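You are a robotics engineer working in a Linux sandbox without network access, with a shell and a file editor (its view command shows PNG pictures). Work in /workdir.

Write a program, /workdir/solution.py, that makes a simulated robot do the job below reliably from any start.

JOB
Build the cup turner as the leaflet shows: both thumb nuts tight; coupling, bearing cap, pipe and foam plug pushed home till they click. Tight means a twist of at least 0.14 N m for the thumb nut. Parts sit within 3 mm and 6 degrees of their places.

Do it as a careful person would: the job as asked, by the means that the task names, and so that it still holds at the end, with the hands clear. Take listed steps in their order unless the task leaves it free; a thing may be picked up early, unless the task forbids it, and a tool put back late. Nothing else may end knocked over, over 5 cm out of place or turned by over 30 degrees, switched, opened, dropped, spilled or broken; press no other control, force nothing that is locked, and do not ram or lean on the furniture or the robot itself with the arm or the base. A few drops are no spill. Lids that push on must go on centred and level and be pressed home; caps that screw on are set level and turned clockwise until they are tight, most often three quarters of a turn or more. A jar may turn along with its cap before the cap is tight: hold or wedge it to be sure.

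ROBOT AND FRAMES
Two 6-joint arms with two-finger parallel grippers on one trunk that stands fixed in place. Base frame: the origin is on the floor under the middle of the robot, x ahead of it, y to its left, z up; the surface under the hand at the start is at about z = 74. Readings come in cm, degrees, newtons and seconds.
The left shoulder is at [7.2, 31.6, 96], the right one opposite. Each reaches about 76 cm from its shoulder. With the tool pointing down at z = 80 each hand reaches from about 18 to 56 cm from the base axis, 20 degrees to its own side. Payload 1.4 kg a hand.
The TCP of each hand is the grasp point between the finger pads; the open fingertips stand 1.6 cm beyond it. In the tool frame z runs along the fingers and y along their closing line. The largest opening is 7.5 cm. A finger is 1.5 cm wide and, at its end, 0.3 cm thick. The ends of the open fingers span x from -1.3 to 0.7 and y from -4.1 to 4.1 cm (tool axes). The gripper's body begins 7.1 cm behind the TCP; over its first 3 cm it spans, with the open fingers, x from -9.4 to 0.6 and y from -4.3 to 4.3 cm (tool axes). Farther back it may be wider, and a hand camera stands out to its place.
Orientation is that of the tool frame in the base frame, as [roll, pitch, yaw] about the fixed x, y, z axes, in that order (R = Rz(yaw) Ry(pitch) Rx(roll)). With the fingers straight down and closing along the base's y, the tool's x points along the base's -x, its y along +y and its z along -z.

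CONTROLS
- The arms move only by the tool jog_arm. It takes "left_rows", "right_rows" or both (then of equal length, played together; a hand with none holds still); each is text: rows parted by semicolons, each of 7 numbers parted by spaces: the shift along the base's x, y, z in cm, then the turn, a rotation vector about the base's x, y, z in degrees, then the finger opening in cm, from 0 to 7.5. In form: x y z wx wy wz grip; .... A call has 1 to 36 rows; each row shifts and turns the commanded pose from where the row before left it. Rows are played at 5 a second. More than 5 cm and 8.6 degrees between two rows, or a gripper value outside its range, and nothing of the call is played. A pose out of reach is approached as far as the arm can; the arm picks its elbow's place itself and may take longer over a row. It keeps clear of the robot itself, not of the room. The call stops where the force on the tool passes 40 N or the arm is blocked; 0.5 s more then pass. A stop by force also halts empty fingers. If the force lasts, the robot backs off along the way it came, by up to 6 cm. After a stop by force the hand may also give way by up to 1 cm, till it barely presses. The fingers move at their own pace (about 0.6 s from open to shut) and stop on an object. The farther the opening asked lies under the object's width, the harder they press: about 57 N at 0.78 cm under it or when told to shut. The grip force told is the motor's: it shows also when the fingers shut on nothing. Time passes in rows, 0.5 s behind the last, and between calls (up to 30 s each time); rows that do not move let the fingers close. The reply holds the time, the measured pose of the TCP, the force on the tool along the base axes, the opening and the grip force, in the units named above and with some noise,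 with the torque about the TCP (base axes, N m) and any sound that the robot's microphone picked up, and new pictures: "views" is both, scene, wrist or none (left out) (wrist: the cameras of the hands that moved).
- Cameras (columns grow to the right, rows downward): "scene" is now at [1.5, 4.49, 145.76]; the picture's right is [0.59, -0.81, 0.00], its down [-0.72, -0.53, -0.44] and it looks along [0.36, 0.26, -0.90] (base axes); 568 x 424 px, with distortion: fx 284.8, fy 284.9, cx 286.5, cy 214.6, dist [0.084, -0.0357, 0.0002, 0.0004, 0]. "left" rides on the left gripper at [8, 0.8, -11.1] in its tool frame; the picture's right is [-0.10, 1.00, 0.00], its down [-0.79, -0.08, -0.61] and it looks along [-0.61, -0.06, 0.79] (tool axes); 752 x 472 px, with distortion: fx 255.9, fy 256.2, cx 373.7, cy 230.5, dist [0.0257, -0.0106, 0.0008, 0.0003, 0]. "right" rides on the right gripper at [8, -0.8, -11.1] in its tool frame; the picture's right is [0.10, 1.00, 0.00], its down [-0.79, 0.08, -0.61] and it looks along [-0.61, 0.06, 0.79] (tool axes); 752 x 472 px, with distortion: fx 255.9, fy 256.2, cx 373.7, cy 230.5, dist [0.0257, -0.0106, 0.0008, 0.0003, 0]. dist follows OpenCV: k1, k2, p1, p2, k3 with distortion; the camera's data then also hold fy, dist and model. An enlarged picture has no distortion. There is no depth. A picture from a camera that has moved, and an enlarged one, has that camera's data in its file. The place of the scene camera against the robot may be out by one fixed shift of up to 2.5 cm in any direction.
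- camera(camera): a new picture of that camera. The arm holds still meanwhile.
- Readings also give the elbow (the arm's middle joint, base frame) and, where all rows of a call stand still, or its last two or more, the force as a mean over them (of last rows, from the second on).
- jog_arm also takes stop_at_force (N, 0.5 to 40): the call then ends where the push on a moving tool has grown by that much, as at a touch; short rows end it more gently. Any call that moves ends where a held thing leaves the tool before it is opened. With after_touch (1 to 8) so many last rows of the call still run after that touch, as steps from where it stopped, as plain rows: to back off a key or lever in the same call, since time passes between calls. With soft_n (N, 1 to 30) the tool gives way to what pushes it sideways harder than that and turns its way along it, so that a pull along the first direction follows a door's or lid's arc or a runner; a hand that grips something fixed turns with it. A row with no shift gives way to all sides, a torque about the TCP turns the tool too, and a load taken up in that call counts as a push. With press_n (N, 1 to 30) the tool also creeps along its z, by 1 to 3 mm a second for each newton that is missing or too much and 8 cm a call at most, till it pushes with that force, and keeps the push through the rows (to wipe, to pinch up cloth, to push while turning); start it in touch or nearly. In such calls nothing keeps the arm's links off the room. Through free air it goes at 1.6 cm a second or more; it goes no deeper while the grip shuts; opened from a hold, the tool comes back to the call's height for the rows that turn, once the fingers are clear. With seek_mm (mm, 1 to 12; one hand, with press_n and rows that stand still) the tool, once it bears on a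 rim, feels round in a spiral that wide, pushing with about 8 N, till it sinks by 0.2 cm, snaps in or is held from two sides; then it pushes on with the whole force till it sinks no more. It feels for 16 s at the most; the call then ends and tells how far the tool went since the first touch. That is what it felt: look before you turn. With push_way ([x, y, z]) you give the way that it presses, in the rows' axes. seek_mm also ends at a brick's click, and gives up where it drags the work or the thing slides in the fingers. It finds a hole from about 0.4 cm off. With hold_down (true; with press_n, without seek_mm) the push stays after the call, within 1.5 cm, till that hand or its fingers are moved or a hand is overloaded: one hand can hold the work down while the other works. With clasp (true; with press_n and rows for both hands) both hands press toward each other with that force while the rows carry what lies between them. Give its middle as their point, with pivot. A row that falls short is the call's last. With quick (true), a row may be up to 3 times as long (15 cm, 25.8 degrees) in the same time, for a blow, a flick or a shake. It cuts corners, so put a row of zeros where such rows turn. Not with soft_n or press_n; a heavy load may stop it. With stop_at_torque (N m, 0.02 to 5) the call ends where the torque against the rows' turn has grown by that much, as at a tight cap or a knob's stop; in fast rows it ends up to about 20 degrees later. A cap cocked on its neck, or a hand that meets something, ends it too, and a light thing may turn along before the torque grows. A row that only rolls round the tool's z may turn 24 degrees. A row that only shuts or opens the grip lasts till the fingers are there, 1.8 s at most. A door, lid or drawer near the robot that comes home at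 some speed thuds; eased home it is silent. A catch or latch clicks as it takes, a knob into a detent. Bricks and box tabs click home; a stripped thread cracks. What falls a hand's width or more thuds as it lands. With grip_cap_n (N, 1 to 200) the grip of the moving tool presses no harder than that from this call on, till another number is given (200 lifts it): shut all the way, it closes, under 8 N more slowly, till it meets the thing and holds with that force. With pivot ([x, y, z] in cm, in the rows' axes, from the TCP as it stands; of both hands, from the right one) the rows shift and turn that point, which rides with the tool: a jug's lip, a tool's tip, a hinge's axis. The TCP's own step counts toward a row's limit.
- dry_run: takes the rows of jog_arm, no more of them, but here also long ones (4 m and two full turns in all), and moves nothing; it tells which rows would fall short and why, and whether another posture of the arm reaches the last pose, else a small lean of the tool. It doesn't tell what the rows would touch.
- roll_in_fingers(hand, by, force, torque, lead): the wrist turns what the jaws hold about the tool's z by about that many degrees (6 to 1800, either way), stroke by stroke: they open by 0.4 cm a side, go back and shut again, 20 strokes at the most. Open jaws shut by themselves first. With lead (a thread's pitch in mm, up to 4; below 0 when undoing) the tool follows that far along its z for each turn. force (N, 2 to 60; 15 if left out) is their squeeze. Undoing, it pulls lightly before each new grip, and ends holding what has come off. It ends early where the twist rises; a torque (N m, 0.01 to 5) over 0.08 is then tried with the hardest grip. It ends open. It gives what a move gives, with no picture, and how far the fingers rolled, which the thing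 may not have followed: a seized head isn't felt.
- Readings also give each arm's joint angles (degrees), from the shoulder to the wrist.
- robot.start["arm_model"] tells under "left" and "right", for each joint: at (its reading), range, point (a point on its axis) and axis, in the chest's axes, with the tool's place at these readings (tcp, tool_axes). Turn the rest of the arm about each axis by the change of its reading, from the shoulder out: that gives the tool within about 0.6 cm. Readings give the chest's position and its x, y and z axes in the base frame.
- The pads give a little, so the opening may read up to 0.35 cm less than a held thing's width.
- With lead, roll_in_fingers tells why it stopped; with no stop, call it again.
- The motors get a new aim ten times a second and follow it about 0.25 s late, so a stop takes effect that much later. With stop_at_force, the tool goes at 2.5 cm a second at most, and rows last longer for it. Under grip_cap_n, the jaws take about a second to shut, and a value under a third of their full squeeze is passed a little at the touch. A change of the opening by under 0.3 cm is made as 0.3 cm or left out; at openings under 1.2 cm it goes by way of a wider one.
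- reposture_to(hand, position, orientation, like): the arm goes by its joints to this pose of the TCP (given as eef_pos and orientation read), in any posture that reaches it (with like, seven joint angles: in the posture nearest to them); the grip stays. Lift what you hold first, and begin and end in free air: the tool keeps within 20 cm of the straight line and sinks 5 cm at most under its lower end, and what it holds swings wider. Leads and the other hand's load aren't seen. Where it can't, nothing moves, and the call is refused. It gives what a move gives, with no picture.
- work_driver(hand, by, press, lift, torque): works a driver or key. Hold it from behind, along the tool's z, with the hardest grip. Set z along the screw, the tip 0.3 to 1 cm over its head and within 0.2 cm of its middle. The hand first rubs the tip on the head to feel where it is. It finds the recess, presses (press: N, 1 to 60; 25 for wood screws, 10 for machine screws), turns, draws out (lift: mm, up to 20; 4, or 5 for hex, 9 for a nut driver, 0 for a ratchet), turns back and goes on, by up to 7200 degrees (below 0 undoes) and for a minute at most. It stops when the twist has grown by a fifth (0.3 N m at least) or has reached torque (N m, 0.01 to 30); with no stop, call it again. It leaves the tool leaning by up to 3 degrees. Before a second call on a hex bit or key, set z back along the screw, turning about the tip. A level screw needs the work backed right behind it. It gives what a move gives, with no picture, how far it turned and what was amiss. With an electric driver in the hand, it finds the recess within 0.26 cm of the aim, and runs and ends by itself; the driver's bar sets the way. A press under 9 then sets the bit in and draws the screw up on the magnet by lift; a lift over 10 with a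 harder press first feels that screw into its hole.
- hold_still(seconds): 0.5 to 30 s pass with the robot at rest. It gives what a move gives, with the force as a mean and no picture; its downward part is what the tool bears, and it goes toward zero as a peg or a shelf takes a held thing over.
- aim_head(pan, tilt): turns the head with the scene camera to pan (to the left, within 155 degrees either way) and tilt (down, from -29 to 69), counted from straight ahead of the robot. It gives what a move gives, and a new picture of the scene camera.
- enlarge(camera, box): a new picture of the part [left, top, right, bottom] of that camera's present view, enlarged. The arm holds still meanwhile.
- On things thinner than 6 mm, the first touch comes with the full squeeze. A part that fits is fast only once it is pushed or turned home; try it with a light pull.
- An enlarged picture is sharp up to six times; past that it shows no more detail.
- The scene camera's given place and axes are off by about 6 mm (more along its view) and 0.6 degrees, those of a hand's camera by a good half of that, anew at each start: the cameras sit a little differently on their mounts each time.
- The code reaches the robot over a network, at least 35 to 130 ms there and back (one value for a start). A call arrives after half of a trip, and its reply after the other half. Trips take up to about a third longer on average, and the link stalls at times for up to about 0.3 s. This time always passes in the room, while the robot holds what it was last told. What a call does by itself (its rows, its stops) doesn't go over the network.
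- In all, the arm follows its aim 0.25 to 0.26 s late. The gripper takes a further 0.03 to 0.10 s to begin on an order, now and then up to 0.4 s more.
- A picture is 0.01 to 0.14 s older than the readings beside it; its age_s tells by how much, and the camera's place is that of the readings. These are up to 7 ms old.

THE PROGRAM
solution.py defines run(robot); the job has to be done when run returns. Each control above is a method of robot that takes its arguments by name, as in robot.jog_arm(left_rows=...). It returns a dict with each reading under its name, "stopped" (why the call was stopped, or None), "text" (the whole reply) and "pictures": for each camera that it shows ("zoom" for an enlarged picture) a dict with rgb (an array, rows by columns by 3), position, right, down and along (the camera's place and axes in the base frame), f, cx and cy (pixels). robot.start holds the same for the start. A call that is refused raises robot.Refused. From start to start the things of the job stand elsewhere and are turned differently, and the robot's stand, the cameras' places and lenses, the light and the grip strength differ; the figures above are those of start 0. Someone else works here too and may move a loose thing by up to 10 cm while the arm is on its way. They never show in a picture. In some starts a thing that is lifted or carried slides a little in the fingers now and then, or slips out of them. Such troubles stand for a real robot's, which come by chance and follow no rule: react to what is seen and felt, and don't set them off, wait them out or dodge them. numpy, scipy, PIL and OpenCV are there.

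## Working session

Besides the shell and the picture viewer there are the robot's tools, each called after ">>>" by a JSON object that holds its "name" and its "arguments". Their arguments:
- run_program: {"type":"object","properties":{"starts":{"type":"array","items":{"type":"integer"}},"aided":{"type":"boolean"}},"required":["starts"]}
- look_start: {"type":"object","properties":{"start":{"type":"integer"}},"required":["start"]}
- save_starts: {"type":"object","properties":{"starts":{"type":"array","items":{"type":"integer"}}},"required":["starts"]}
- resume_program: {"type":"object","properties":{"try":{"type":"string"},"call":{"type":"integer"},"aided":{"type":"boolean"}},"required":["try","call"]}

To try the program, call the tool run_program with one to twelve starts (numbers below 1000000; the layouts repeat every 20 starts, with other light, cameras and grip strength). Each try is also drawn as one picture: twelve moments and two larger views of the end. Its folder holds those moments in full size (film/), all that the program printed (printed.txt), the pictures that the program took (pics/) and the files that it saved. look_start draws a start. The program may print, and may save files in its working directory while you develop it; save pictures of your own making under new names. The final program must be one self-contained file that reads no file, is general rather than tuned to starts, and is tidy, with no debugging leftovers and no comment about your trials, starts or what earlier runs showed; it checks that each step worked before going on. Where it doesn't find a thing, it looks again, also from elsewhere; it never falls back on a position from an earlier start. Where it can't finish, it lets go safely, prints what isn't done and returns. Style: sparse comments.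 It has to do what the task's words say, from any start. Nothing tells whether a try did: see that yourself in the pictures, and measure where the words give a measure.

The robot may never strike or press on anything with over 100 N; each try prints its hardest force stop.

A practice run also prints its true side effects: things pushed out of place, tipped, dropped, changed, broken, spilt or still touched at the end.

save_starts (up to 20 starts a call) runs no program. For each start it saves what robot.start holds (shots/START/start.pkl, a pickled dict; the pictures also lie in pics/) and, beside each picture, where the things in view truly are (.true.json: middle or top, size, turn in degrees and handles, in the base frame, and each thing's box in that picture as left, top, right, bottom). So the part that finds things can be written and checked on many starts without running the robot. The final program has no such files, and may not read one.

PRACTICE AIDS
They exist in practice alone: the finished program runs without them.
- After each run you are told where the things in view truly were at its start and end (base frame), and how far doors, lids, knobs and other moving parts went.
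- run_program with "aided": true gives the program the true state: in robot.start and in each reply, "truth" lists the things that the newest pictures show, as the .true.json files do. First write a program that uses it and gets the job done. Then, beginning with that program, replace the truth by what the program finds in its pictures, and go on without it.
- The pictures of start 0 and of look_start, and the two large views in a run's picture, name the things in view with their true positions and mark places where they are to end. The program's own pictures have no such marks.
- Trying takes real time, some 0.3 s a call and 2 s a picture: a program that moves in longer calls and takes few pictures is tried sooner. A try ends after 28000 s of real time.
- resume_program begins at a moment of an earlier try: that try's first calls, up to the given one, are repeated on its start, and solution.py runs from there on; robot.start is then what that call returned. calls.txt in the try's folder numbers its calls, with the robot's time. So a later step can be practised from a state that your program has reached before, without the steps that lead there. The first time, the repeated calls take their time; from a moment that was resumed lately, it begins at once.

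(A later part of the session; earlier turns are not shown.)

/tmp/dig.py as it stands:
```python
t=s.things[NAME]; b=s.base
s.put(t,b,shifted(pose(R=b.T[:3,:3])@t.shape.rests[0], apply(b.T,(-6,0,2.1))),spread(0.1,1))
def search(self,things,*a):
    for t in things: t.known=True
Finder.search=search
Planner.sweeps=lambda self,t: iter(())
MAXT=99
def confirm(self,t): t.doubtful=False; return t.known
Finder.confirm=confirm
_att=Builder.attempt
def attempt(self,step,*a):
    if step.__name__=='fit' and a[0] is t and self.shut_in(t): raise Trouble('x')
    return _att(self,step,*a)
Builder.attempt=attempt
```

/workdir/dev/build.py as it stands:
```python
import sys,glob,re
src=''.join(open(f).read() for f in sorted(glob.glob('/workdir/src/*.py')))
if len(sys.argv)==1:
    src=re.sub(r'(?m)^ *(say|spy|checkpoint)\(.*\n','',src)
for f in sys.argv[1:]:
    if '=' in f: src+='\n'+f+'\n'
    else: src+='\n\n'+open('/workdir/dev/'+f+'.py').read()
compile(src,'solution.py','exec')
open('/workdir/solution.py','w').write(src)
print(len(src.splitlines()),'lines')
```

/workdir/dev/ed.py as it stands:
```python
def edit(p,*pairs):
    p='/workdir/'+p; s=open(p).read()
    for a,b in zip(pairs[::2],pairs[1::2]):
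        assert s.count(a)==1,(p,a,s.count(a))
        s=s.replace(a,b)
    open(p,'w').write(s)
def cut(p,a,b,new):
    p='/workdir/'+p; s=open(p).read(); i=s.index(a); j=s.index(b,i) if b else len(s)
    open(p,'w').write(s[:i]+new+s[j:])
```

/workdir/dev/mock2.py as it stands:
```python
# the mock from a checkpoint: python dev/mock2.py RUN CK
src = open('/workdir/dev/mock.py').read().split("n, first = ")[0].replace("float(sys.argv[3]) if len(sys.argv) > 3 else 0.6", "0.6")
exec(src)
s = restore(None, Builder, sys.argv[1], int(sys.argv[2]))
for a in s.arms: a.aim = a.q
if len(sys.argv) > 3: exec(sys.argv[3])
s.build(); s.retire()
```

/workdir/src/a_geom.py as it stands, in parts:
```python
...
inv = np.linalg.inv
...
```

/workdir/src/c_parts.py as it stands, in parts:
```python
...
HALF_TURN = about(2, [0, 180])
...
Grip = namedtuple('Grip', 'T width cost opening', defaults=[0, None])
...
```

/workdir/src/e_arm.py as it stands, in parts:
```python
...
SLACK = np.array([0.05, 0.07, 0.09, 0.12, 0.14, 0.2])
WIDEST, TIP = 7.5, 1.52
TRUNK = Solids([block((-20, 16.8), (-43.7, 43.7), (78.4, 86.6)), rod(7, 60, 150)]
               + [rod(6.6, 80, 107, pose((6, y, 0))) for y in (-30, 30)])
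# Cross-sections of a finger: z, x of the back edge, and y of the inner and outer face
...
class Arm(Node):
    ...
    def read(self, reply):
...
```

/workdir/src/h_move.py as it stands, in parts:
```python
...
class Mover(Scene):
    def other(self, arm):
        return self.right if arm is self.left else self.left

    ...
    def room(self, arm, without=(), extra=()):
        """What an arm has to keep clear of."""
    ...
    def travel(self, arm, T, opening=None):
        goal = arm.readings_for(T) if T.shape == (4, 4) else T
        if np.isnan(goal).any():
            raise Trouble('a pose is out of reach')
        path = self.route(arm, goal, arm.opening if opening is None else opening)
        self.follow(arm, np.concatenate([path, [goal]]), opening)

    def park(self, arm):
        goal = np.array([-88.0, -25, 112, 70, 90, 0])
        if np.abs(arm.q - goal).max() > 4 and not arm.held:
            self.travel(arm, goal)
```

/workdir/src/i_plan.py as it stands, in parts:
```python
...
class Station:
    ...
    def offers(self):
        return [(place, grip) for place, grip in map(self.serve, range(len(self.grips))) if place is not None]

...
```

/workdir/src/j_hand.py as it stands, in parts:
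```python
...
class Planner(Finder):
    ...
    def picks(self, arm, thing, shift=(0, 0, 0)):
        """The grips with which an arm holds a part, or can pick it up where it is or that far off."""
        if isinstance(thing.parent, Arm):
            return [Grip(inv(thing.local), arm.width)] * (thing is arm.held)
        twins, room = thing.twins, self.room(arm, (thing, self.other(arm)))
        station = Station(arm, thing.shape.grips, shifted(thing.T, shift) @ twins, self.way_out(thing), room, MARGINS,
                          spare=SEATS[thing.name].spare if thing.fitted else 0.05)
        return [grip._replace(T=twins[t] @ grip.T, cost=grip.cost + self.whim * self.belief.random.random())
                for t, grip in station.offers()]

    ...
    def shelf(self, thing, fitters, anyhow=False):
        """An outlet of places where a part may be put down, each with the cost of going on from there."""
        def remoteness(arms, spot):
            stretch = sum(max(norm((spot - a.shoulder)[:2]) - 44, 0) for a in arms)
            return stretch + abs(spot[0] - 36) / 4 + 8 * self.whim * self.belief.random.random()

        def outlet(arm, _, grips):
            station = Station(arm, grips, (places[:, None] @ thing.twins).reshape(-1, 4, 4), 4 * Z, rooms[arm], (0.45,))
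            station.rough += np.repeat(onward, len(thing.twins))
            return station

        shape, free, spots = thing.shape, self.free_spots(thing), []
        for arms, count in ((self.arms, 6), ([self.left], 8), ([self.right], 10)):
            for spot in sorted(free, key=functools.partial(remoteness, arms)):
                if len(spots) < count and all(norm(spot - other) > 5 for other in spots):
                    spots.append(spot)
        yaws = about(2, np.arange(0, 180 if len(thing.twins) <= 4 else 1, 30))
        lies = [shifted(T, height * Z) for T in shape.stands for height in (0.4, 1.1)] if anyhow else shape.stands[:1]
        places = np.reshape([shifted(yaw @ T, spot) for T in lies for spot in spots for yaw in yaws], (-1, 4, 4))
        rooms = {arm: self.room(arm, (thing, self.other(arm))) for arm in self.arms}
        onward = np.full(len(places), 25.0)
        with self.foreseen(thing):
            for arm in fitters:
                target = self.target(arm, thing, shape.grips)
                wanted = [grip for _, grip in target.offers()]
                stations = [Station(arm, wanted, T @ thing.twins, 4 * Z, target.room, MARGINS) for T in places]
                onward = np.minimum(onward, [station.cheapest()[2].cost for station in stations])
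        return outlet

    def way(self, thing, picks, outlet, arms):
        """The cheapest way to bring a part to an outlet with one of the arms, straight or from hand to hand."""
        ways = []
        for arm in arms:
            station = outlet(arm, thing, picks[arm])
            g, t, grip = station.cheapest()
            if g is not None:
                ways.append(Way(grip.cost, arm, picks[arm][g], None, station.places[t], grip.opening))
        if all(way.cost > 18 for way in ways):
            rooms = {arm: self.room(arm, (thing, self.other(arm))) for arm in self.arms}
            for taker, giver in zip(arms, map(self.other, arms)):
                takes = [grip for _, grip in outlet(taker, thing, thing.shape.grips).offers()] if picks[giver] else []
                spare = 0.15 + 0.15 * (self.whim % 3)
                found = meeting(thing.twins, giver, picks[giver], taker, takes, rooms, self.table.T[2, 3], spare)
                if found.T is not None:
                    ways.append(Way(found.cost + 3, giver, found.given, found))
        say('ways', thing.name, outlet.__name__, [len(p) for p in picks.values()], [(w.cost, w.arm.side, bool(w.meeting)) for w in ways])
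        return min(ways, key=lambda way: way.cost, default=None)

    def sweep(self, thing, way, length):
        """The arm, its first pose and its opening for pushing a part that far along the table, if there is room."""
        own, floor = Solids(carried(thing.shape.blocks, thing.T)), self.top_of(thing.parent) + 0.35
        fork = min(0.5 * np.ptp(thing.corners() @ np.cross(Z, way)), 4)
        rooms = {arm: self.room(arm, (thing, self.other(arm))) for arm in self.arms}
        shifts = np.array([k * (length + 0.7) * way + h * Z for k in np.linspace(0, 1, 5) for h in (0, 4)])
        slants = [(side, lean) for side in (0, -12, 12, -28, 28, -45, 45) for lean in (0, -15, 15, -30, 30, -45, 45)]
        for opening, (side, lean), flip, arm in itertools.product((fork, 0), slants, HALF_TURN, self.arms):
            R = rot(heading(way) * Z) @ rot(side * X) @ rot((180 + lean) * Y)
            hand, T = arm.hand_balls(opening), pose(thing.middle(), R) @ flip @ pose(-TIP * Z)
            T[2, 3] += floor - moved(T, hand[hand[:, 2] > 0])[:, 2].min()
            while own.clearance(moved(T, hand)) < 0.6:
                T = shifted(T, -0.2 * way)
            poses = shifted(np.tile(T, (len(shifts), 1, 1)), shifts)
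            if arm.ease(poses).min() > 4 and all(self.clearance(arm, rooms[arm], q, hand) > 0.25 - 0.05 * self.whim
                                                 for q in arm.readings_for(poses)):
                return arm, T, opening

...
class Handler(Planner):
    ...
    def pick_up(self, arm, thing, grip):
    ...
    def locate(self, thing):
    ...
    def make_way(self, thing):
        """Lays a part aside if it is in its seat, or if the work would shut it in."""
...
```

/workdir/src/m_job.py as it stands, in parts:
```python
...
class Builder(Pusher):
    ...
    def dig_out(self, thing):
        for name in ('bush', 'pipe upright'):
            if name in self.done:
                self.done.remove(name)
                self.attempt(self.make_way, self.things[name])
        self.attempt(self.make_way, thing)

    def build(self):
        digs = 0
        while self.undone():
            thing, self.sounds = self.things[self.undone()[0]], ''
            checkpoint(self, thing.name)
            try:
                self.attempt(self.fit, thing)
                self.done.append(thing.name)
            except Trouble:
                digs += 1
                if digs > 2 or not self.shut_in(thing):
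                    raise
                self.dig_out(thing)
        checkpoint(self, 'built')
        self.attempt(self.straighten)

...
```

```bash
cd /workdir && export OMP_NUM_THREADS=1 OPENBLAS_NUM_THREADS=1; pkill -f mock2; sed -n '/def travel/,$p' src/h_move.py; python - <<'E'
exec(open('/workdir/dev/ed.py').read())
edit('src/m_job.py',
"""        for name in ('bush', 'pipe upright'):
            if name in self.done:
                self.done.remove(name)
                self.attempt(self.make_way, self.things[name])
        self.attempt(self.make_way, thing)
""","""        \"\"\"Has one hand hold the pipe upright aside, while the other frees a part that lies between the uprights.\"\"\"
        upright, bush = self.things['pipe upright'], self.things['bush']
        self.done = [name for name in self.done if name not in (upright.name, bush.name)]
        if bush.fitted:
            self.make_way(bush)
        self.locate(thing)
        if upright.fitted:
            grips = [(arm, grip) for arm in self.arms for grip in self.picks(arm, upright)]
            upright.known = False
            spare = {arm: len(self.picks(self.other(arm), thing)) for arm in self.arms}
            upright.known = True
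            arm, grip = min(grips, key=lambda option: option[1].cost - spare[option[0]])
            self.pick_up(arm, upright, grip)
            self.park(arm)
        self.make_way(thing)
""","                self.dig_out(thing)\n","                self.attempt(self.dig_out, thing)\n")
edit('src/j_hand.py',
"""        if isinstance(thing.parent, Arm):
            return [Grip(inv(thing.local), arm.width)] * (thing is arm.held)""",
"""        if arm.held or isinstance(thing.parent, Arm):
            return [Grip(inv(thing.local), arm.width)] * (thing is arm.held)""",
"""                takes = [grip for _, grip in outlet(taker, thing, thing.shape.grips).offers()] if picks[giver] else []
                spare = 0.15 + 0.15 * (self.whim % 3)
""","""                if not picks[giver] or taker.held not in (None, thing):
                    continue
                takes = [grip for _, grip in outlet(taker, thing, thing.shape.grips).offers()]
                spare = 0.15 + 0.15 * (self.whim % 3)
""",
"for opening, (side, lean), flip, arm in itertools.product((fork, 0), slants, HALF_TURN, self.arms):",
"for opening, (side, lean), flip, arm in itertools.product((fork, 0), slants, HALF_TURN, rooms):",
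"""        rooms = {arm: self.room(arm, (thing, self.other(arm))) for arm in self.arms}
        shifts =""","""        rooms = {arm: self.room(arm, (thing, self.other(arm))) for arm in self.arms if not arm.held}
        shifts =""")
E
python dev/build.py hooks t8 MAXT=9 MAXS=4200; sed -i '/Planner.sweeps/d' /tmp/dig.py
(timeout 400 python -u dev/mock2.py 070_start130 226 "NAME='first nut'
$(cat /tmp/dig.py)" > /tmp/d1.txt 2>&1 &) ; timeout 400 python -u dev/mock2.py 070_start126 536 "NAME='bearing cap'
$(cat /tmp/dig.py)" > /tmp/d2.txt 2>&1; sleep 5; for f in /tmp/d1.txt /tmp/d2.txt; do grep "STEP\|TROUBLE\|ways\|Error\|Trouble\|nudge" $f | sed 's/^\[[^]]*\] //' | uniq -c | cut -c1-100 | head -20; echo; done
```

```text
    def travel(self, arm, T, opening=None):
        goal = arm.readings_for(T) if T.shape == (4, 4) else T
        if np.isnan(goal).any():
            raise Trouble('a pose is out of reach')
        path = self.route(arm, goal, arm.opening if opening is None else opening)
        self.follow(arm, np.concatenate([path, [goal]]), opening)

    def park(self, arm):
        goal = np.array([-88.0, -25, 112, 70, 90, 0])
        if np.abs(arm.q - goal).max() > 4 and not arm.held:
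            self.travel(arm, goal)
3113 lines
      1 STEP first nut
      5 TROUBLE no grip is found for the first nut

      1 STEP bearing cap
      1 ways bush outlet (48 0) ((3.16 left False))
      1 ways bush outlet (1 0) ((2.37 left False))
      6 TROUBLE no grip is found for the bearing cap
      1 Trouble: x
      1     raise Trouble(f'no grip is found for the {thing.name}')
      1 Trouble: no grip is found for the bearing cap
```

```bash
cd /workdir && export OMP_NUM_THREADS=1 OPENBLAS_NUM_THREADS=1; pkill -f mock2; python - <<'E'
exec(open('/workdir/dev/ed.py').read())
edit('src/h_move.py',
"""    def park(self, arm):
        goal = np.array([-88.0, -25, 112, 70, 90, 0])
        if np.abs(arm.q - goal).max() > 4 and not arm.held:
            self.travel(arm, goal)""","""    def park(self, arm):
        if np.abs(arm.q - PARKED).max() > 4 and not arm.held:
            self.travel(arm, PARKED)""")
edit('src/e_arm.py',"WIDEST, TIP = 7.5, 1.52\n","WIDEST, TIP = 7.5, 1.52\nPARKED = np.array([-88.0, -25, 112, 70, 90, 0])\n")
edit('src/m_job.py',"""            self.pick_up(arm, upright, grip)
            self.park(arm)
        self.make_way(thing)""","""            self.pick_up(arm, upright, grip)
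        self.travel(upright.parent, PARKED)
        self.make_way(thing)""","""        if upright.fitted:
            grips""","""        if not isinstance(upright.parent, Arm):
            grips""")
E
python dev/build.py hooks t8 MAXT=9 MAXS=4200
(timeout 240 python -u dev/mock2.py 070_start130 226 "NAME='first nut'
$(cat /tmp/dig.py)" > /tmp/d1.txt 2>&1 &) ; timeout 240 python -u dev/mock2.py 070_start126 536 "NAME='bearing cap'
$(cat /tmp/dig.py)" > /tmp/d2.txt 2>&1; sleep 5; for f in /tmp/d1.txt /tmp/d2.txt; do grep "STEP\|TROUBLE\|ways\|Error\|Trouble\|nudge" $f | sed 's/^\[[^]]*\] //' | uniq -c | cut -c1-100 | head -14; echo; done
```

```text
3113 lines
      1 STEP first nut
      1 ways first nut outlet (0 4) ()
      1 nudge first nut right [-2.57 -1.55  0.  ] [ 0.53  0.49 -0.69] 1.12
      1 ways first nut outlet (0 26) ((8.21 right False))
      1 ways first nut outlet (0 1) ((4.99 right False))
      1 STEP pipe upright
      1 ways pipe upright target (1 0) ((0.68 left False))
      1 STEP first nut
      1 ways first nut target (32 22) ((3.14 left False))
      1 ways first nut target (1 0) ((1.10 left False))
      1 STEP second nut
      1 ways second nut target (18 0) ((3.85 left False))
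      1 ways second nut target (1 0) ((1.08 left False))
      1 STEP coupling

      1 STEP bearing cap
      1 ways bush outlet (48 0) ((3.16 left False))
      1 ways bush outlet (1 0) ((2.37 left False))
      1 nudge bearing cap right [2.96 0.46 0.  ] [ 0.19  0.49 -0.85] 1.62
      1 nudge bearing cap right [-2.8   1.08  0.  ] [ 0.49  0.54 -0.68] 1.62
      1 nudge bearing cap right [ 2.98 -0.32  0.  ] [ 0.33  0.65 -0.68] 0
      6 TROUBLE no grip is found for the bearing cap
      1 Trouble: x
      1     raise Trouble(f'no grip is found for the {thing.name}')
      1 Trouble: no grip is found for the bearing cap
```

```bash
cd /workdir && export OMP_NUM_THREADS=1 OPENBLAS_NUM_THREADS=1; python - <<'E'
exec(open('/workdir/dev/ed.py').read())
edit('src/m_job.py',"""        if not isinstance(upright.parent, Arm):
            grips""","""        if not isinstance(upright.parent, Arm):
            self.locate(upright)
            grips""")
E
python dev/build.py && python dev/lint.py; cp solution.py /tmp/final_1612.py; python dev/build.py hooks t8 MAXT=9 MAXS=4200
(for n in 11 7; do timeout 200 python -u dev/mock.py $n coupling > /tmp/mk$n.txt 2>&1; done &) ; for n in 19 8; do timeout 200 python -u dev/mock.py $n coupling > /tmp/mk$n.txt 2>&1; done; sleep 20; for n in 11 7 19 8; do echo "== $n"; grep "STEP\|TROUBLE\|ways coup\|ways pipe\|Error\|Trouble\|nudge" /tmp/mk$n.txt | sed 's/^\[[^]]*\] //' | uniq -c | cut -c1-90 | tr '\n' '|' | sed 's/  */ /g'; echo; done
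```

```text
2885 lines
unused consts []
undefined set()
unused attrs set()
long []
3114 lines
== 11
 1 STEP coupling| 1 ways coupling target (2 18) ((10.28 right False))| 1 ways coupling target (0 1) ((7.18 right False))| 1 STEP bush| 1 STEP bearing cap| 1 TROUBLE the bearing cap does not click| 1 STEP pipe| 1 ways pipe target (4 64) ((7.93 right False))| 1 ways pipe target (0 1) ((5.26 right False))| 1 STEP foam plug| 1 STEP built|
== 7
 1 STEP coupling| 1 ways coupling target (2 10) ((32.68 right False))| 1 ways coupling target (0 1) ((28.61 right False))| 1 STEP bush| 1 STEP bearing cap| 1 TROUBLE the bearing cap does not click| 1 STEP pipe| 1 ways pipe target (4 48) ((8.50 right False))| 1 ways pipe target (0 1) ((5.92 right False))| 1 STEP foam plug| 1 STEP built|
== 19
 1 STEP coupling| 1 ways coupling target (4 10) ((7.92 left False))| 1 ways coupling target (1 0) ((5.66 left False))| 1 STEP bush| 1 STEP bearing cap| 1 TROUBLE the bearing cap does not click| 1 STEP pipe| 1 ways pipe target (8 46) ((8.52 right False))| 1 ways pipe target (0 1) ((5.97 right False))| 1 STEP foam plug| 1 STEP built|
== 8
 1 STEP coupling| 1 ways coupling target (2 18) ((10.42 right False))| 1 ways coupling target (0 1) ((7.40 right False))| 1 STEP bush| 1 STEP bearing cap| 1 TROUBLE the bearing cap does not click| 1 STEP pipe| 1 ways pipe target (0 60) ((8.15 right False))| 1 ways pipe target (0 1) ((5.53 right False))| 1 STEP foam plug| 1 STEP built|
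```

>>> {"name": "run_program", "arguments": {"starts": [135,136,137,138,140,141,142,143,147,150,151,154]}}

```text
start 135: the program ran to its end; ended at 2018 s after 828 calls; force stops 0; side effects: none; picture: runs/071_start135/film.png
truly, at the start (base frame, cm): turner base middle [41.5, 16.9, 75.0], turned 13.0 degrees; motor upright middle [47.7, 54.3, 81.0], turned -84.0 degrees; pipe upright middle [48.4, 47.4, 80.0], turned -84.0 degrees; drip tray middle [34.7, -7.7, 76.7], turned 75.0 degrees; geared motor middle [49.3, 39.3, 79.0], turned 101.0 degrees; clamp bar middle [34.0, 51.0, 76.4], turned -99.0 degrees; bearing bush middle [45.5, -20.4, 77.6], turned -115.0 degrees; thumb nut middle [39.8, 36.9, 76.4], turned 133.0 degrees; thumb nut middle [34.6, 31.8, 75.1], turned -173.0 degrees; shaft coupling middle [45.8, -13.4, 77.1], turned 88.0 degrees; bearing cap middle [30.7, 41.4, 76.4], turned -124.0 degrees; banded pipe middle [53.8, -12.1, 76.8], turned -115.0 degrees; green foam plug middle [46.1, -5.2, 78.6], turned -92.0 degrees; pipe parts board middle [44.3, -11.8, 75.0], turned -92.0 degrees; motor parts board middle [42.5, 45.7, 75.4], turned -84.0 degrees; purple t-shirt middle [45.1, -49.0, 76.8], its own corners (two of the hem, then the upper outer ends) [[43.3, -55.3, 74.2], [52.0, -52.4, 74.2], [54.7, -49.4, 74.1], [36.9, -53.4, 74.1]], the middle of its top edge [47.2, -39.0, 74.2], 20% lying open
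truly, at the end (base frame, cm): turner base middle [44.2, 17.9, 75.0], turned -90.0 degrees; motor upright middle [44.3, 29.4, 81.3], turned -90.0 degrees; pipe upright middle [44.2, 18.4, 80.4], turned -90.0 degrees; drip tray middle [44.2, 9.4, 76.6], turned 90.0 degrees; geared motor middle [44.3, 28.6, 83.6], turned -116.0 degrees; clamp bar middle [44.2, 29.5, 86.6], turned -91.0 degrees; bearing bush middle [44.2, 18.4, 83.6], turned -1.0 degrees; thumb nut middle [48.0, 29.4, 87.8], turned 51.0 degrees; thumb nut middle [40.6, 29.4, 87.8], turned -58.0 degrees; shaft coupling middle [44.2, 26.0, 83.6], turned 10.0 degrees; bearing cap middle [44.2, 18.4, 85.8], turned 90.0 degrees; banded pipe middle [44.2, 16.0, 83.5], turned 1.0 degrees; green foam plug middle [44.1, 7.2, 83.5], turned 178.0 degrees
t=2008 done: 12 troubles: ['613:the bearing cap does not click']
done 2062s real, cpu 241

start 136: the program ran to its end; ended at 1565 s after 668 calls; force stops 0; side effects: none; picture: runs/071_start136/film.png
truly, at the start (base frame, cm): turner base middle [41.1, 10.3, 75.0], turned -93.0 degrees; motor upright middle [45.1, 50.3, 81.0], turned -90.0 degrees; pipe upright middle [45.1, 43.3, 80.0], turned -90.0 degrees; drip tray middle [28.7, -14.2, 76.7], turned -90.0 degrees; geared motor middle [45.1, 35.2, 79.0], turned 94.0 degrees; clamp bar middle [25.2, 52.2, 76.4], turned -166.0 degrees; bearing bush middle [40.1, -29.5, 77.6], turned -103.0 degrees; thumb nut middle [31.9, 46.5, 76.4], turned -49.0 degrees; thumb nut middle [28.8, 26.8, 74.6], turned -138.0 degrees; shaft coupling middle [39.4, -22.5, 77.1], turned 96.0 degrees; bearing cap middle [36.5, 50.4, 76.4], turned 55.0 degrees; banded pipe middle [47.2, -20.2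, 76.8], turned -103.0 degrees; green foam plug middle [38.5, -14.3, 78.6], turned -84.0 degrees; pipe parts board middle [37.7, -21.2, 75.0], turned -84.0 degrees; motor parts board middle [39.1, 42.3, 75.4], turned -90.0 degrees; purple t-shirt middle [40.1, -59.0, 76.8], its own corners (two of the hem, then the upper outer ends) [[38.3, -65.3, 74.2], [47.0, -62.4, 74.2], [49.7, -59.4, 74.1], [31.9, -63.4, 74.1]], the middle of its top edge [42.2, -49.0, 74.2], 20% lying open
truly, at the end (base frame, cm): turner base middle [41.1, 10.6, 75.0], turned -93.0 degrees; motor upright middle [41.8, 22.1, 81.3], turned -93.0 degrees; pipe upright middle [41.2, 11.1, 80.4], turned -93.0 degrees; drip tray middle [40.7, 2.2, 76.6], turned -93.0 degrees; geared motor middle [41.7, 21.3, 83.6], turned 96.0 degrees; clamp bar middle [41.7, 22.1, 86.6], turned 86.0 degrees; bearing bush middle [41.2, 11.1, 83.6], turned -3.0 degrees; thumb nut middle [38.1, 22.3, 87.8], turned -127.0 degrees; thumb nut middle [45.5, 21.8, 87.8], turned 91.0 degrees; shaft coupling middle [41.6, 18.7, 83.6], turned -2.0 degrees; bearing cap middle [41.2, 11.2, 85.8], turned 87.0 degrees; banded pipe middle [41.1, 8.7, 83.5], turned 167.0 degrees; green foam plug middle [40.6, -0.1, 83.4], turned 165.0 degrees; purple t-shirt middle [40.1, -59.0, 76.8], its own corners (two of the hem, then the upper outer ends) [[38.3, -65.3, 74.2], [47.0, -62.4, 74.2], [49.7, -59.4, 74.1], [31.9, -63.4, 74.1]], the middle of its top edge [42.2, -49.0, 74.2], 20% lying open; motor parts board middle [39.1, 42.3, 75.4], turned -90.0 degrees
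t=1554 done: 12 troubles: ['580:the pipe does not sit right']
done 1678s real, cpu 177

start 137: the program ran to its end; ended at 1746 s after 743 calls; force stops 0; side effects: none; picture: runs/071_start137/film.png
truly, at the start (base frame, cm): turner base middle [32.9, 29.3, 75.0], turned 88.0 degrees; motor upright middle [44.3, 68.8, 81.0], turned -82.0 degrees; pipe upright middle [45.3, 61.9, 80.0], turned -82.0 degrees; drip tray middle [26.7, 5.3, 76.7], turned 82.0 degrees; geared motor middle [46.4, 53.8, 79.0], turned 105.0 degrees; clamp bar middle [39.8, 65.0, 76.4], turned -81.0 degrees; bearing bush middle [40.4, -8.8, 77.6], turned -90.0 degrees; thumb nut middle [22.7, 56.0, 74.6], turned -8.0 degrees; thumb nut middle [44.1, 46.6, 74.6], turned 135.0 degrees; shaft coupling middle [40.1, -1.8, 77.1], turned 93.0 degrees; bearing cap middle [51.5, 73.5, 76.4], turned -19.0 degrees; banded pipe middle [48.0, 0.1, 76.8], turned -90.0 degrees; green foam plug middle [39.6, 6.4, 78.6], turned -87.0 degrees; purple t-shirt middle [45.1, -39.0, 76.8], its own corners (two of the hem, then the upper outer ends) [[43.3, -45.3, 74.2], [52.0, -42.4, 74.2], [54.7, -39.4, 74.1], [36.9, -43.4, 74.1]], the middle of its top edge [47.2, -29.0, 74.2], 20% lying open; motor parts board middle [39.5, 60.0, 75.4], turned -82.0 degrees
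truly, at the end (base frame, cm): turner base middle [33.9, 29.0, 75.0], turned -91.0 degrees; motor upright middle [34.1, 40.5, 81.3], turned -91.0 degrees; pipe upright middle [33.9, 29.5, 80.3], turned -91.0 degrees; drip tray middle [33.8, 20.6, 76.6], turned 89.0 degrees; geared motor middle [34.1, 39.7, 83.6], turned 90.0 degrees; clamp bar middle [34.1, 40.5, 86.6], turned -92.0 degrees; bearing bush middle [33.9, 29.5, 83.6], turned 179.0 degrees; thumb nut middle [30.4, 40.5, 87.8], turned 130.0 degrees; thumb nut middle [37.8, 40.4, 87.8], turned -12.0 degrees; shaft coupling middle [34.0, 37.1, 83.6], turned 102.0 degrees; bearing cap middle [33.9, 29.5, 85.8], turned 89.0 degrees; banded pipe middle [33.9, 27.1, 83.5], turned 0.0 degrees; green foam plug middle [33.8, 18.3, 83.4], turned 160.0 degrees; motor parts board middle [39.4, 60.0, 75.4], turned -82.0 degrees
t=1736 done: 12 troubles: ['142:the drip tray is not where it was', '352:the second nut is not where it was']
done 1910s real, cpu 230

start 138: the program ran to its end; ended at 1412 s after 622 calls; force stops 0; side effects: none; picture: runs/071_start138/film.png
truly, at the start (base frame, cm): turner base middle [38.7, 23.3, 75.0], turned -95.0 degrees; motor upright middle [40.9, 62.9, 81.0], turned -97.0 degrees; pipe upright middle [40.1, 55.9, 80.0], turned -97.0 degrees; drip tray middle [23.3, 1.2, 76.7], turned 86.0 degrees; geared motor middle [39.1, 47.9, 79.0], turned 87.0 degrees; clamp bar middle [25.5, 66.9, 76.4], turned -39.0 degrees; bearing bush middle [33.0, -14.8, 77.6], turned -110.0 degrees; thumb nut middle [31.5, 56.9, 76.4], turned -139.0 degrees; thumb nut middle [28.3, 42.6, 74.6], turned 22.0 degrees; shaft coupling middle [33.2, -7.8, 77.1], turned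 88.0 degrees; bearing cap middle [22.2, 54.6, 76.4], turned -90.0 degrees; banded pipe middle [41.2, -6.5, 76.8], turned -110.0 degrees; green foam plug middle [33.4, 0.4, 78.6], turned -92.0 degrees; pipe parts board middle [31.7, -6.2, 75.0], turned -92.0 degrees; motor parts board middle [34.0, 55.7, 75.4], turned -97.0 degrees; purple t-shirt middle [35.1, -44.0, 76.8], its own corners (two of the hem, then the upper outer ends) [[33.3, -50.3, 74.2], [42.0, -47.4, 74.2], [44.7, -44.4, 74.1], [26.9, -48.4, 74.1]], the middle of its top edge [37.2, -34.0, 74.2], 20% lying open
truly, at the end (base frame, cm): turner base middle [38.7, 23.3, 75.0], turned -95.0 degrees; motor upright middle [39.7, 34.8, 81.3], turned -95.0 degrees; pipe upright middle [38.8, 23.8, 80.4], turned -95.0 degrees; drip tray middle [38.1, 14.8, 76.6], turned 85.0 degrees; geared motor middle [39.6, 34.0, 83.6], turned -65.0 degrees; clamp bar middle [39.7, 34.9, 86.6], turned -95.0 degrees; bearing bush middle [38.8, 23.8, 83.6], turned 78.0 degrees; thumb nut middle [43.4, 34.5, 87.8], turned 113.0 degrees; thumb nut middle [36.0, 35.1, 87.8], turned -122.0 degrees; shaft coupling middle [39.4, 31.5, 83.6], turned -1.0 degrees; bearing cap middle [38.8, 23.8, 85.8], turned 85.0 degrees; banded pipe middle [38.6, 21.5, 83.5], turned -4.0 degrees; green foam plug middle [37.8, 12.7, 83.4], turned 159.0 degrees; purple t-shirt middle [35.1, -44.0, 76.8], its own corners (two of the hem, then the upper outer ends) [[33.3, -50.3, 74.2], [42.0, -47.4, 74.2], [44.7, -44.4, 74.1], [26.9, -48.4, 74.1]], the middle of its top edge [37.2, -34.0, 74.2], 20% lying open; motor parts board middle [34.0, 55.7, 75.4], turned -97.0 degrees
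t=1404 done: 12 troubles: None
done 1553s real, cpu 155

start 140: the program ran to its end; ended at 1733 s after 714 calls; force stops 0; side effects: none; picture: runs/071_start140/film.png
truly, at the start (base frame, cm): turner base middle [32.5, 30.0, 75.0], turned -90.0 degrees; motor upright middle [37.2, 70.3, 81.0], turned -89.0 degrees; pipe upright middle [37.4, 63.3, 80.0], turned -89.0 degrees; drip tray middle [19.7, 11.2, 76.7], turned 67.0 degrees; geared motor middle [37.6, 55.2, 79.0], turned 97.0 degrees; clamp bar middle [45.1, 72.1, 76.4], turned -4.0 degrees; bearing bush middle [31.6, -8.9, 77.6], turned -95.0 degrees; thumb nut middle [31.1, 59.6, 76.4], turned 131.0 degrees; thumb nut middle [29.8, 47.2, 74.6], turned 6.0 degrees; shaft coupling middle [31.8, -1.8, 77.1], turned 89.0 degrees; bearing cap middle [19.9, 66.8, 76.4], turned 180.0 degrees; banded pipe middle [39.8, -0.5, 76.8], turned -95.0 degrees; green foam plug middle [31.9, 6.4, 78.6], turned -91.0 degrees; pipe parts board middle [30.3, -0.3, 75.0], turned -91.0 degrees; motor parts board middle [31.4, 62.2, 75.4], turned -89.0 degrees; purple t-shirt middle [35.1, -39.0, 76.8], its own corners (two of the hem, then the upper outer ends) [[33.3, -45.3, 74.2], [42.0, -42.4, 74.2], [44.7, -39.4, 74.1], [26.9, -43.4, 74.1]], the middle of its top edge [37.2, -29.0, 74.2], 20% lying open
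truly, at the end (base frame, cm): turner base middle [37.3, 28.3, 75.0], turned -85.0 degrees; motor upright middle [36.2, 39.7, 81.3], turned -85.0 degrees; pipe upright middle [37.2, 28.8, 80.3], turned -85.0 degrees; drip tray middle [38.0, 19.9, 76.6], turned -85.0 degrees; geared motor middle [36.3, 39.0, 83.6], turned 161.0 degrees; clamp bar middle [36.2, 39.8, 86.6], turned -85.0 degrees; bearing bush middle [37.2, 28.8, 83.6], turned 122.0 degrees; thumb nut middle [39.9, 40.1, 87.8], turned 20.0 degrees; thumb nut middle [32.5, 39.4, 87.8], turned -120.0 degrees; shaft coupling middle [36.5, 36.4, 83.6], turned 35.0 degrees; bearing cap middle [37.2, 28.8, 85.8], turned -85.0 degrees; banded pipe middle [37.5, 26.4, 83.5], turned 6.0 degrees; green foam plug middle [38.3, 17.7, 83.4], turned 163.0 degrees; motor parts board middle [31.4, 62.2, 75.4], turned -89.0 degrees; purple t-shirt middle [35.1, -39.0, 76.8], its own corners (two of the hem, then the upper outer ends) [[33.3, -45.3, 74.2], [42.0, -42.4, 74.2], [44.7, -39.4, 74.1], [26.9, -43.4, 74.1]], the middle of its top edge [37.2, -29.0, 74.2], 20% lying open
t=1720 done: 12 troubles: None
done 1937s real, cpu 227

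start 141: the program ran to its end; ended at 1930 s after 822 calls; force stops 0; side effects: none; picture: runs/071_start141/film.png
truly, at the start (base frame, cm): turner base middle [35.1, 9.2, 75.0], turned 97.0 degrees; motor upright middle [36.1, 50.1, 81.0], turned -95.0 degrees; pipe upright middle [35.5, 43.1, 80.0], turned -95.0 degrees; drip tray middle [24.1, -20.1, 76.7], turned 77.0 degrees; geared motor middle [34.8, 35.0, 79.0], turned 88.0 degrees; clamp bar middle [24.3, 54.6, 76.4], turned -114.0 degrees; bearing bush middle [35.0, -30.4, 77.6], turned -128.0 degrees; thumb nut middle [19.4, 37.3, 76.4], turned -43.0 degrees; thumb nut middle [34.9, 27.5, 74.6], turned 82.0 degrees; shaft coupling middle [34.3, -23.5, 77.1], turned 96.0 degrees; bearing cap middle [20.7, 45.5, 76.4], turned 82.0 degrees; banded pipe middle [42.2, -21.2, 76.8], turned -128.0 degrees; green foam plug middle [33.6, -15.3, 78.6], turned -85.0 degrees; motor parts board middle [29.4, 42.7, 75.4], turned -95.0 degrees; pipe parts board middle [32.7, -22.1, 75.0], turned -85.0 degrees; purple t-shirt middle [35.1, -59.0, 76.8], its own corners (two of the hem, then the upper outer ends) [[33.3, -65.3, 74.2], [42.0, -62.4, 74.2], [44.7, -59.4, 74.1], [26.9, -63.4, 74.1]], the middle of its top edge [37.2, -49.0, 74.2], 20% lying open
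truly, at the end (base frame, cm): turner base middle [38.5, 8.7, 75.0], turned -91.0 degrees; motor upright middle [38.7, 20.3, 81.4], turned -91.0 degrees; pipe upright middle [38.5, 9.2, 80.3], turned -91.0 degrees; drip tray middle [38.5, 0.2, 76.6], turned 89.0 degrees; geared motor middle [38.6, 19.5, 83.6], turned -90.0 degrees; clamp bar middle [38.7, 20.4, 86.6], turned -91.0 degrees; bearing bush middle [38.5, 9.1, 83.6], turned 1.0 degrees; thumb nut middle [35.0, 20.4, 87.8], turned -52.0 degrees; thumb nut middle [42.4, 20.3, 87.8], turned 120.0 degrees; shaft coupling middle [38.6, 16.9, 83.6], turned 1.0 degrees; bearing cap middle [38.5, 9.2, 85.8], turned -91.0 degrees; banded pipe middle [38.5, 6.9, 83.5], turned 103.0 degrees; green foam plug middle [38.4, -1.9, 83.4], turned 2.0 degrees; motor parts board middle [29.4, 42.7, 75.4], turned -95.0 degrees; purple t-shirt middle [35.1, -59.0, 76.8], its own corners (two of the hem, then the upper outer ends) [[33.3, -65.3, 74.2], [42.0, -62.4, 74.2], [44.7, -59.4, 74.1], [26.9, -63.4, 74.1]], the middle of its top edge [37.2, -49.0, 74.2], 20% lying open
t=1915 done: 12 troubles: ['162:the left arm was stopped', '605:the bearing cap does not click']
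done 2102s real, cpu 250

start 142: the program ran to its end; ended at 1643 s after 720 calls; force stops 0; side effects: none; picture: runs/071_start142/film.png
truly, at the start (base frame, cm): turner base middle [50.9, 10.7, 75.0], turned -85.0 degrees; motor upright middle [53.5, 49.1, 81.0], turned -102.0 degrees; pipe upright middle [52.0, 42.2, 80.0], turned -102.0 degrees; drip tray middle [35.8, -23.2, 76.7], turned 95.0 degrees; geared motor middle [50.3, 34.3, 79.0], turned 83.0 degrees; clamp bar middle [36.4, 50.3, 76.4], turned 9.0 degrees; bearing bush middle [46.3, -28.2, 77.6], turned 134.0 degrees; thumb nut middle [45.2, 40.5, 76.4], turned -12.0 degrees; thumb nut middle [37.3, 31.2, 75.0], turned -158.0 degrees; shaft coupling middle [45.8, -21.2, 77.1], turned 94.0 degrees; bearing cap middle [40.8, 38.0, 76.4], turned -12.0 degrees; banded pipe middle [53.7, -19.1, 76.8], turned 134.0 degrees; green foam plug middle [45.2, -13.0, 78.6], turned -86.0 degrees; pipe parts board middle [44.2, -19.8, 75.0], turned -86.0 degrees; motor parts board middle [45.9, 42.5, 75.4], turned -102.0 degrees; purple t-shirt middle [50.1, -59.0, 76.8], its own corners (two of the hem, then the upper outer ends) [[48.3, -65.3, 74.2], [57.0, -62.4, 74.2], [59.7, -59.4, 74.1], [41.9, -63.4, 74.1]], the middle of its top edge [52.2, -49.0, 74.2], 20% lying open
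truly, at the end (base frame, cm): turner base middle [36.9, 9.8, 75.0], turned -90.0 degrees; motor upright middle [36.9, 21.4, 81.3], turned -90.0 degrees; pipe upright middle [36.9, 10.4, 80.4], turned -90.0 degrees; drip tray middle [36.9, 1.4, 76.6], turned 90.0 degrees; geared motor middle [36.9, 20.6, 83.6], turned 98.0 degrees; clamp bar middle [36.9, 21.5, 86.6], turned -90.0 degrees; bearing bush middle [36.9, 10.4, 83.6], turned 0.0 degrees; thumb nut middle [33.2, 21.4, 87.8], turned -11.0 degrees; thumb nut middle [40.6, 21.4, 87.8], turned -74.0 degrees; shaft coupling middle [36.9, 18.0, 83.6], turned 1.0 degrees; bearing cap middle [36.9, 10.4, 85.8], turned 90.0 degrees; banded pipe middle [36.9, 8.0, 83.5], turned 22.0 degrees; green foam plug middle [36.8, -0.8, 83.4], turned 49.0 degrees
t=1632 done: 12 troubles: ['218:the left hand meets something']
done 1789s real, cpu 161

start 143: the program ran to its end; ended at 2094 s after 856 calls; force stops 0; side effects: none; picture: runs/071_start143/film.png
truly, at the start (base frame, cm): turner base middle [26.4, 19.2, 75.0], turned -88.0 degrees; motor upright middle [34.4, 60.4, 81.0], turned -92.0 degrees; pipe upright middle [34.1, 53.4, 80.0], turned -92.0 degrees; drip tray middle [25.4, -14.6, 76.7], turned 35.0 degrees; geared motor middle [33.9, 45.3, 79.0], turned 92.0 degrees; clamp bar middle [18.5, 62.2, 76.4], turned -124.0 degrees; bearing bush middle [34.8, -20.1, 77.6], turned 141.0 degrees; thumb nut middle [25.7, 50.4, 76.4], turned -107.0 degrees; thumb nut middle [30.0, 37.3, 74.6], turned 172.0 degrees; shaft coupling middle [34.5, -13.1, 77.1], turned 92.0 degrees; bearing cap middle [17.3, 51.3, 76.4], turned -174.0 degrees; banded pipe middle [42.5, -11.3, 76.8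], turned 141.0 degrees; green foam plug middle [34.2, -4.9, 78.6], turned -88.0 degrees; pipe parts board middle [33.0, -11.7, 75.0], turned -88.0 degrees; motor parts board middle [28.1, 52.6, 75.4], turned -92.0 degrees; purple t-shirt middle [35.1, -49.0, 76.8], its own corners (two of the hem, then the upper outer ends) [[33.3, -55.3, 74.2], [42.0, -52.4, 74.2], [44.7, -49.4, 74.1], [26.9, -53.4, 74.1]], the middle of its top edge [37.2, -39.0, 74.2], 20% lying open
truly, at the end (base frame, cm): turner base middle [38.5, 18.9, 75.0], turned -90.0 degrees; motor upright middle [38.5, 30.4, 81.3], turned -90.0 degrees; pipe upright middle [38.5, 19.4, 80.4], turned -90.0 degrees; drip tray middle [38.6, 10.4, 76.6], turned -90.0 degrees; geared motor middle [38.5, 29.6, 83.6], turned -125.0 degrees; clamp bar middle [38.6, 30.5, 86.6], turned 90.0 degrees; bearing bush middle [38.5, 19.5, 83.6], turned -1.0 degrees; thumb nut middle [34.8, 30.4, 87.8], turned 109.0 degrees; thumb nut middle [42.2, 30.4, 87.8], turned -134.0 degrees; shaft coupling middle [38.5, 27.0, 83.6], turned 176.0 degrees; bearing cap middle [38.5, 19.5, 85.8], turned -90.0 degrees; banded pipe middle [38.5, 17.0, 83.5], turned 1.0 degrees; green foam plug middle [38.6, 8.2, 83.5], turned 175.0 degrees; motor parts board middle [28.1, 52.6, 75.4], turned -92.0 degrees; purple t-shirt middle [35.1, -49.0, 76.8], its own corners (two of the hem, then the upper outer ends) [[33.3, -55.3, 74.2], [42.0, -52.4, 74.2], [44.7, -49.4, 74.1], [26.9, -53.4, 74.1]], the middle of its top edge [37.2, -39.0, 74.2], 20% lying open
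t=2085 done: 12 troubles: ['646:the bearing cap does not click']
done 2322s real, cpu 322

start 147: the program ran to its end; ended at 1711 s after 719 calls; force stops 0; side effects: none; picture: runs/071_start147/film.png
truly, at the start (base frame, cm): turner base middle [34.7, 21.7, 75.0], turned 125.0 degrees; motor upright middle [42.5, 59.0, 81.0], turned -90.0 degrees; pipe upright middle [42.5, 52.0, 80.0], turned -90.0 degrees; drip tray middle [30.8, -8.7, 76.7], turned -99.0 degrees; geared motor middle [42.5, 43.9, 79.0], turned 95.0 degrees; clamp bar middle [26.9, 60.1, 76.4], turned -96.0 degrees; bearing bush middle [39.4, -18.7, 77.6], turned 169.0 degrees; thumb nut middle [33.4, 50.0, 76.4], turned 55.0 degrees; thumb nut middle [40.8, 37.0, 74.6], turned 178.0 degrees; shaft coupling middle [40.5, -11.8, 77.1], turned 81.0 degrees; bearing cap middle [31.8, 55.0, 76.4], turned 16.0 degrees; banded pipe middle [48.6, -11.6, 76.8], turned 169.0 degrees; green foam plug middle [41.8, -3.7, 78.6], turned -99.0 degrees; pipe parts board middle [39.2, -10.1, 75.0], turned -99.0 degrees; motor parts board middle [36.5, 51.0, 75.4], turned -90.0 degrees; purple t-shirt middle [40.1, -49.0, 76.8], its own corners (two of the hem, then the upper outer ends) [[38.3, -55.3, 74.2], [47.0, -52.4, 74.2], [49.7, -49.4, 74.1], [31.9, -53.4, 74.1]], the middle of its top edge [42.2, -39.0, 74.2], 20% lying open
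truly, at the end (base frame, cm): turner base middle [30.2, 21.7, 75.0], turned -90.0 degrees; motor upright middle [30.2, 33.3, 81.3], turned -90.0 degrees; pipe upright middle [30.2, 22.2, 80.4], turned -90.0 degrees; drip tray middle [30.3, 13.2, 76.6], turned -90.0 degrees; geared motor middle [30.2, 32.5, 83.6], turned -92.0 degrees; clamp bar middle [30.1, 33.3, 86.6], turned -91.0 degrees; bearing bush middle [30.2, 22.2, 83.6], turned -180.0 degrees; thumb nut middle [33.9, 33.3, 87.8], turned -112.0 degrees; thumb nut middle [26.5, 33.3, 87.8], turned -156.0 degrees; shaft coupling middle [30.2, 29.9, 83.6], turned 1.0 degrees; bearing cap middle [30.2, 22.2, 85.8], turned 90.0 degrees; banded pipe middle [30.2, 19.9, 83.5], turned 119.0 degrees; green foam plug middle [30.3, 11.1, 83.4], turned 179.0 degrees; motor parts board middle [36.5, 51.0, 75.4], turned -90.0 degrees; purple t-shirt middle [40.1, -49.0, 76.8], its own corners (two of the hem, then the upper outer ends) [[38.3, -55.3, 74.2], [47.0, -52.4, 74.2], [49.7, -49.4, 74.1], [31.9, -53.4, 74.1]], the middle of its top edge [42.2, -39.0, 74.2], 20% lying open
t=1698 done: 12 troubles: ['31:the base is not where it was', '528:the bearing cap does not click']
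done 1838s real, cpu 235

start 150: the program ran to its end; ended at 1711 s after 739 calls; force stops 0; side effects: none; picture: runs/071_start150/film.png
truly, at the start (base frame, cm): turner base middle [45.0, 11.2, 75.0], turned 113.0 degrees; motor upright middle [50.8, 50.3, 81.0], turned -88.0 degrees; pipe upright middle [51.0, 43.3, 80.0], turned -88.0 degrees; drip tray middle [38.5, -19.1, 76.7], turned -106.0 degrees; geared motor middle [51.2, 35.1, 79.0], turned 97.0 degrees; clamp bar middle [37.8, 50.4, 76.4], turned -88.0 degrees; bearing bush middle [45.8, -28.8, 77.6], turned -179.0 degrees; thumb nut middle [29.8, 47.8, 74.6], turned 2.0 degrees; thumb nut middle [56.7, 26.6, 74.6], turned -10.0 degrees; shaft coupling middle [46.4, -21.8, 77.1], turned 85.0 degrees; bearing cap middle [36.9, 40.5, 76.4], turned -76.0 degrees; banded pipe middle [54.5, -21.0, 76.8], turned -179.0 degrees; green foam plug middle [47.1, -13.6, 78.6], turned -95.0 degrees; pipe parts board middle [45.1, -20.2, 75.0], turned -95.0 degrees; motor parts board middle [45.0, 42.1, 75.4], turned -88.0 degrees; purple t-shirt middle [50.1, -59.0, 76.8], its own corners (two of the hem, then the upper outer ends) [[48.3, -65.3, 74.2], [57.0, -62.4, 74.2], [59.7, -59.4, 74.1], [41.9, -63.4, 74.1]], the middle of its top edge [52.2, -49.0, 74.2], 20% lying open
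truly, at the end (base frame, cm): turner base middle [37.8, 10.4, 75.0], turned -90.0 degrees; motor upright middle [37.9, 22.0, 81.3], turned -90.0 degrees; pipe upright middle [37.8, 10.9, 80.3], turned -90.0 degrees; drip tray middle [37.8, 2.0, 76.6], turned -90.0 degrees; geared motor middle [37.9, 21.2, 83.6], turned -88.0 degrees; clamp bar middle [37.9, 22.1, 86.6], turned -91.0 degrees; bearing bush middle [37.8, 10.9, 83.6], turned 1.0 degrees; thumb nut middle [34.2, 22.1, 87.8], turned -87.0 degrees; thumb nut middle [41.6, 22.0, 87.8], turned -129.0 degrees; shaft coupling middle [37.9, 18.7, 83.6], turned 0.0 degrees; bearing cap middle [37.8, 10.9, 85.8], turned 89.0 degrees; banded pipe middle [37.8, 8.6, 83.5], turned 15.0 degrees; green foam plug middle [37.7, -0.2, 83.4], turned 178.0 degrees
t=1701 done: 12 troubles: ['561:the bearing cap does not click']
done 1786s real, cpu 171

start 151: the program ran to its end; ended at 1507 s after 762 calls; force stops 0; side effects: none; picture: runs/071_start151/film.png
truly, at the start (base frame, cm): turner base middle [29.3, 9.8, 75.0], turned -11.0 degrees; motor upright middle [40.0, 55.4, 81.0], turned -103.0 degrees; pipe upright middle [38.4, 48.6, 80.0], turned -103.0 degrees; drip tray middle [24.5, -14.7, 76.7], turned 58.0 degrees; geared motor middle [36.6, 40.7, 79.0], turned 82.0 degrees; clamp bar middle [28.0, 46.0, 76.4], turned -20.0 degrees; bearing bush middle [35.0, -24.6, 77.6], turned -159.0 degrees; thumb nut middle [31.3, 58.1, 76.4], turned 86.0 degrees; thumb nut middle [29.0, 31.8, 74.6], turned 121.0 degrees; shaft coupling middle [35.3, -17.5, 77.1], turned 88.0 degrees; bearing cap middle [22.4, 53.1, 76.4], turned 58.0 degrees; banded pipe middle [43.3, -16.4,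 76.8], turned -159.0 degrees; green foam plug middle [35.6, -9.4, 78.6], turned -92.0 degrees; pipe parts board middle [33.8, -16.0, 75.0], turned -92.0 degrees; motor parts board middle [32.3, 49.0, 75.4], turned -103.0 degrees; purple t-shirt middle [35.1, -54.0, 76.8], its own corners (two of the hem, then the upper outer ends) [[33.3, -60.3, 74.2], [42.0, -57.4, 74.2], [44.7, -54.4, 74.1], [26.9, -58.4, 74.1]], the middle of its top edge [37.2, -44.0, 74.2], 20% lying open
truly, at the end (base frame, cm): turner base middle [40.8, 12.5, 75.0], turned -92.0 degrees; motor upright middle [41.3, 24.0, 81.3], turned -92.0 degrees; pipe upright middle [40.8, 13.0, 80.3], turned -92.0 degrees; drip tray middle [40.4, 4.1, 76.6], turned 88.0 degrees; geared motor middle [41.0, 29.4, 77.2], turned -103.0 degrees; clamp bar middle [28.0, 46.0, 76.4], turned -20.0 degrees; bearing bush middle [35.0, -24.6, 77.6], turned 178.0 degrees; thumb nut middle [31.3, 58.1, 76.4], turned 86.0 degrees; thumb nut middle [29.0, 31.8, 74.6], turned 121.0 degrees; shaft coupling middle [35.3, -17.5, 77.1], turned 88.0 degrees; bearing cap middle [22.4, 53.1, 76.4], turned 72.0 degrees; banded pipe middle [43.3, -16.4, 76.8], turned 178.0 degrees; green foam plug middle [35.6, -9.4, 78.6], turned -93.0 degrees; motor parts board middle [32.3, 49.0, 75.4], turned -103.0 degrees; purple t-shirt middle [35.1, -54.0, 76.8], its own corners (two of the hem, then the upper outer ends) [[33.3, -60.3, 74.2], [42.0, -57.4, 74.2], [44.7, -54.4, 74.1], [26.9, -58.4, 74.1]], the middle of its top edge [37.2, -44.0, 74.2], 20% lying open
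GAVE UP the motor is not found
t=1501 done: 3 troubles: ['188:the left arm was stopped', '309:the motor is not found', '424:the motor is not found', '536:the motor is not found', '648:the motor is not found', '759:the motor is not found']
done 1723s real, cpu 389

start 154: the program ran to its end; ended at 1138 s after 477 calls; force stops 1, the hardest at 42 N; side effects: none; picture: runs/071_start154/film.png
truly, at the start (base frame, cm): turner base middle [36.7, 29.5, 75.0], turned 96.0 degrees; motor upright middle [44.2, 69.1, 81.0], turned -85.0 degrees; pipe upright middle [44.8, 62.1, 80.0], turned -85.0 degrees; drip tray middle [30.6, -3.3, 76.7], turned 80.0 degrees; geared motor middle [45.5, 54.0, 79.0], turned 98.0 degrees; clamp bar middle [25.4, 71.3, 76.4], turned 121.0 degrees; bearing bush middle [39.8, -9.3, 77.6], turned 138.0 degrees; thumb nut middle [35.0, 58.7, 76.4], turned -47.0 degrees; thumb nut middle [32.9, 48.1, 76.4], turned -136.0 degrees; shaft coupling middle [39.9, -2.3, 77.1], turned 90.0 degrees; bearing cap middle [29.2, 59.2, 76.4], turned -90.0 degrees; banded pipe middle [47.9, -0.9, 76.8], turned 138.0 degrees; green foam plug middle [40.0, 5.9, 78.6], turned -91.0 degrees; pipe parts board middle [38.4, -0.8, 75.0], turned -91.0 degrees; motor parts board middle [38.9, 60.6, 75.4], turned -85.0 degrees; purple t-shirt middle [45.1, -39.0, 76.8], its own corners (two of the hem, then the upper outer ends) [[43.3, -45.3, 74.2], [52.0, -42.4, 74.2], [54.7, -39.4, 74.1], [36.9, -43.4, 74.1]], the middle of its top edge [47.2, -29.0, 74.2], 20% lying open
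truly, at the end (base frame, cm): turner base middle [35.5, 38.8, 75.0], turned -65.0 degrees; motor upright middle [30.6, 49.2, 81.3], turned -65.0 degrees; pipe upright middle [35.3, 39.2, 80.3], turned -65.0 degrees; drip tray middle [39.1, 31.1, 76.6], turned 115.0 degrees; geared motor middle [30.9, 48.4, 83.6], turned -2.0 degrees; clamp bar middle [30.5, 49.2, 86.6], turned 115.0 degrees; bearing bush middle [39.8, -9.3, 77.6], turned -20.0 degrees; thumb nut middle [27.2, 47.6, 87.8], turned 144.0 degrees; thumb nut middle [33.9, 50.7, 87.8], turned -178.0 degrees; shaft coupling middle [33.1, 45.4, 77.5], turned 94.0 degrees; banded pipe middle [47.9, -0.9, 76.8], turned -133.0 degrees; green foam plug middle [40.0, 5.9, 78.6], turned -93.0 degrees; motor parts board middle [37.1, 66.8, 75.4], turned -93.0 degrees
GAVE UP the base is not where it was
t=1113 done: 7 troubles: ['294:the second nut is not where it was', '405:the base is not where it was', '420:the base is not where it was', '431:the base is not where it was', '443:the base is not where it was', '455:the base is not where it was', '467:the base is not where it was']
done 1376s real, cpu 207
```

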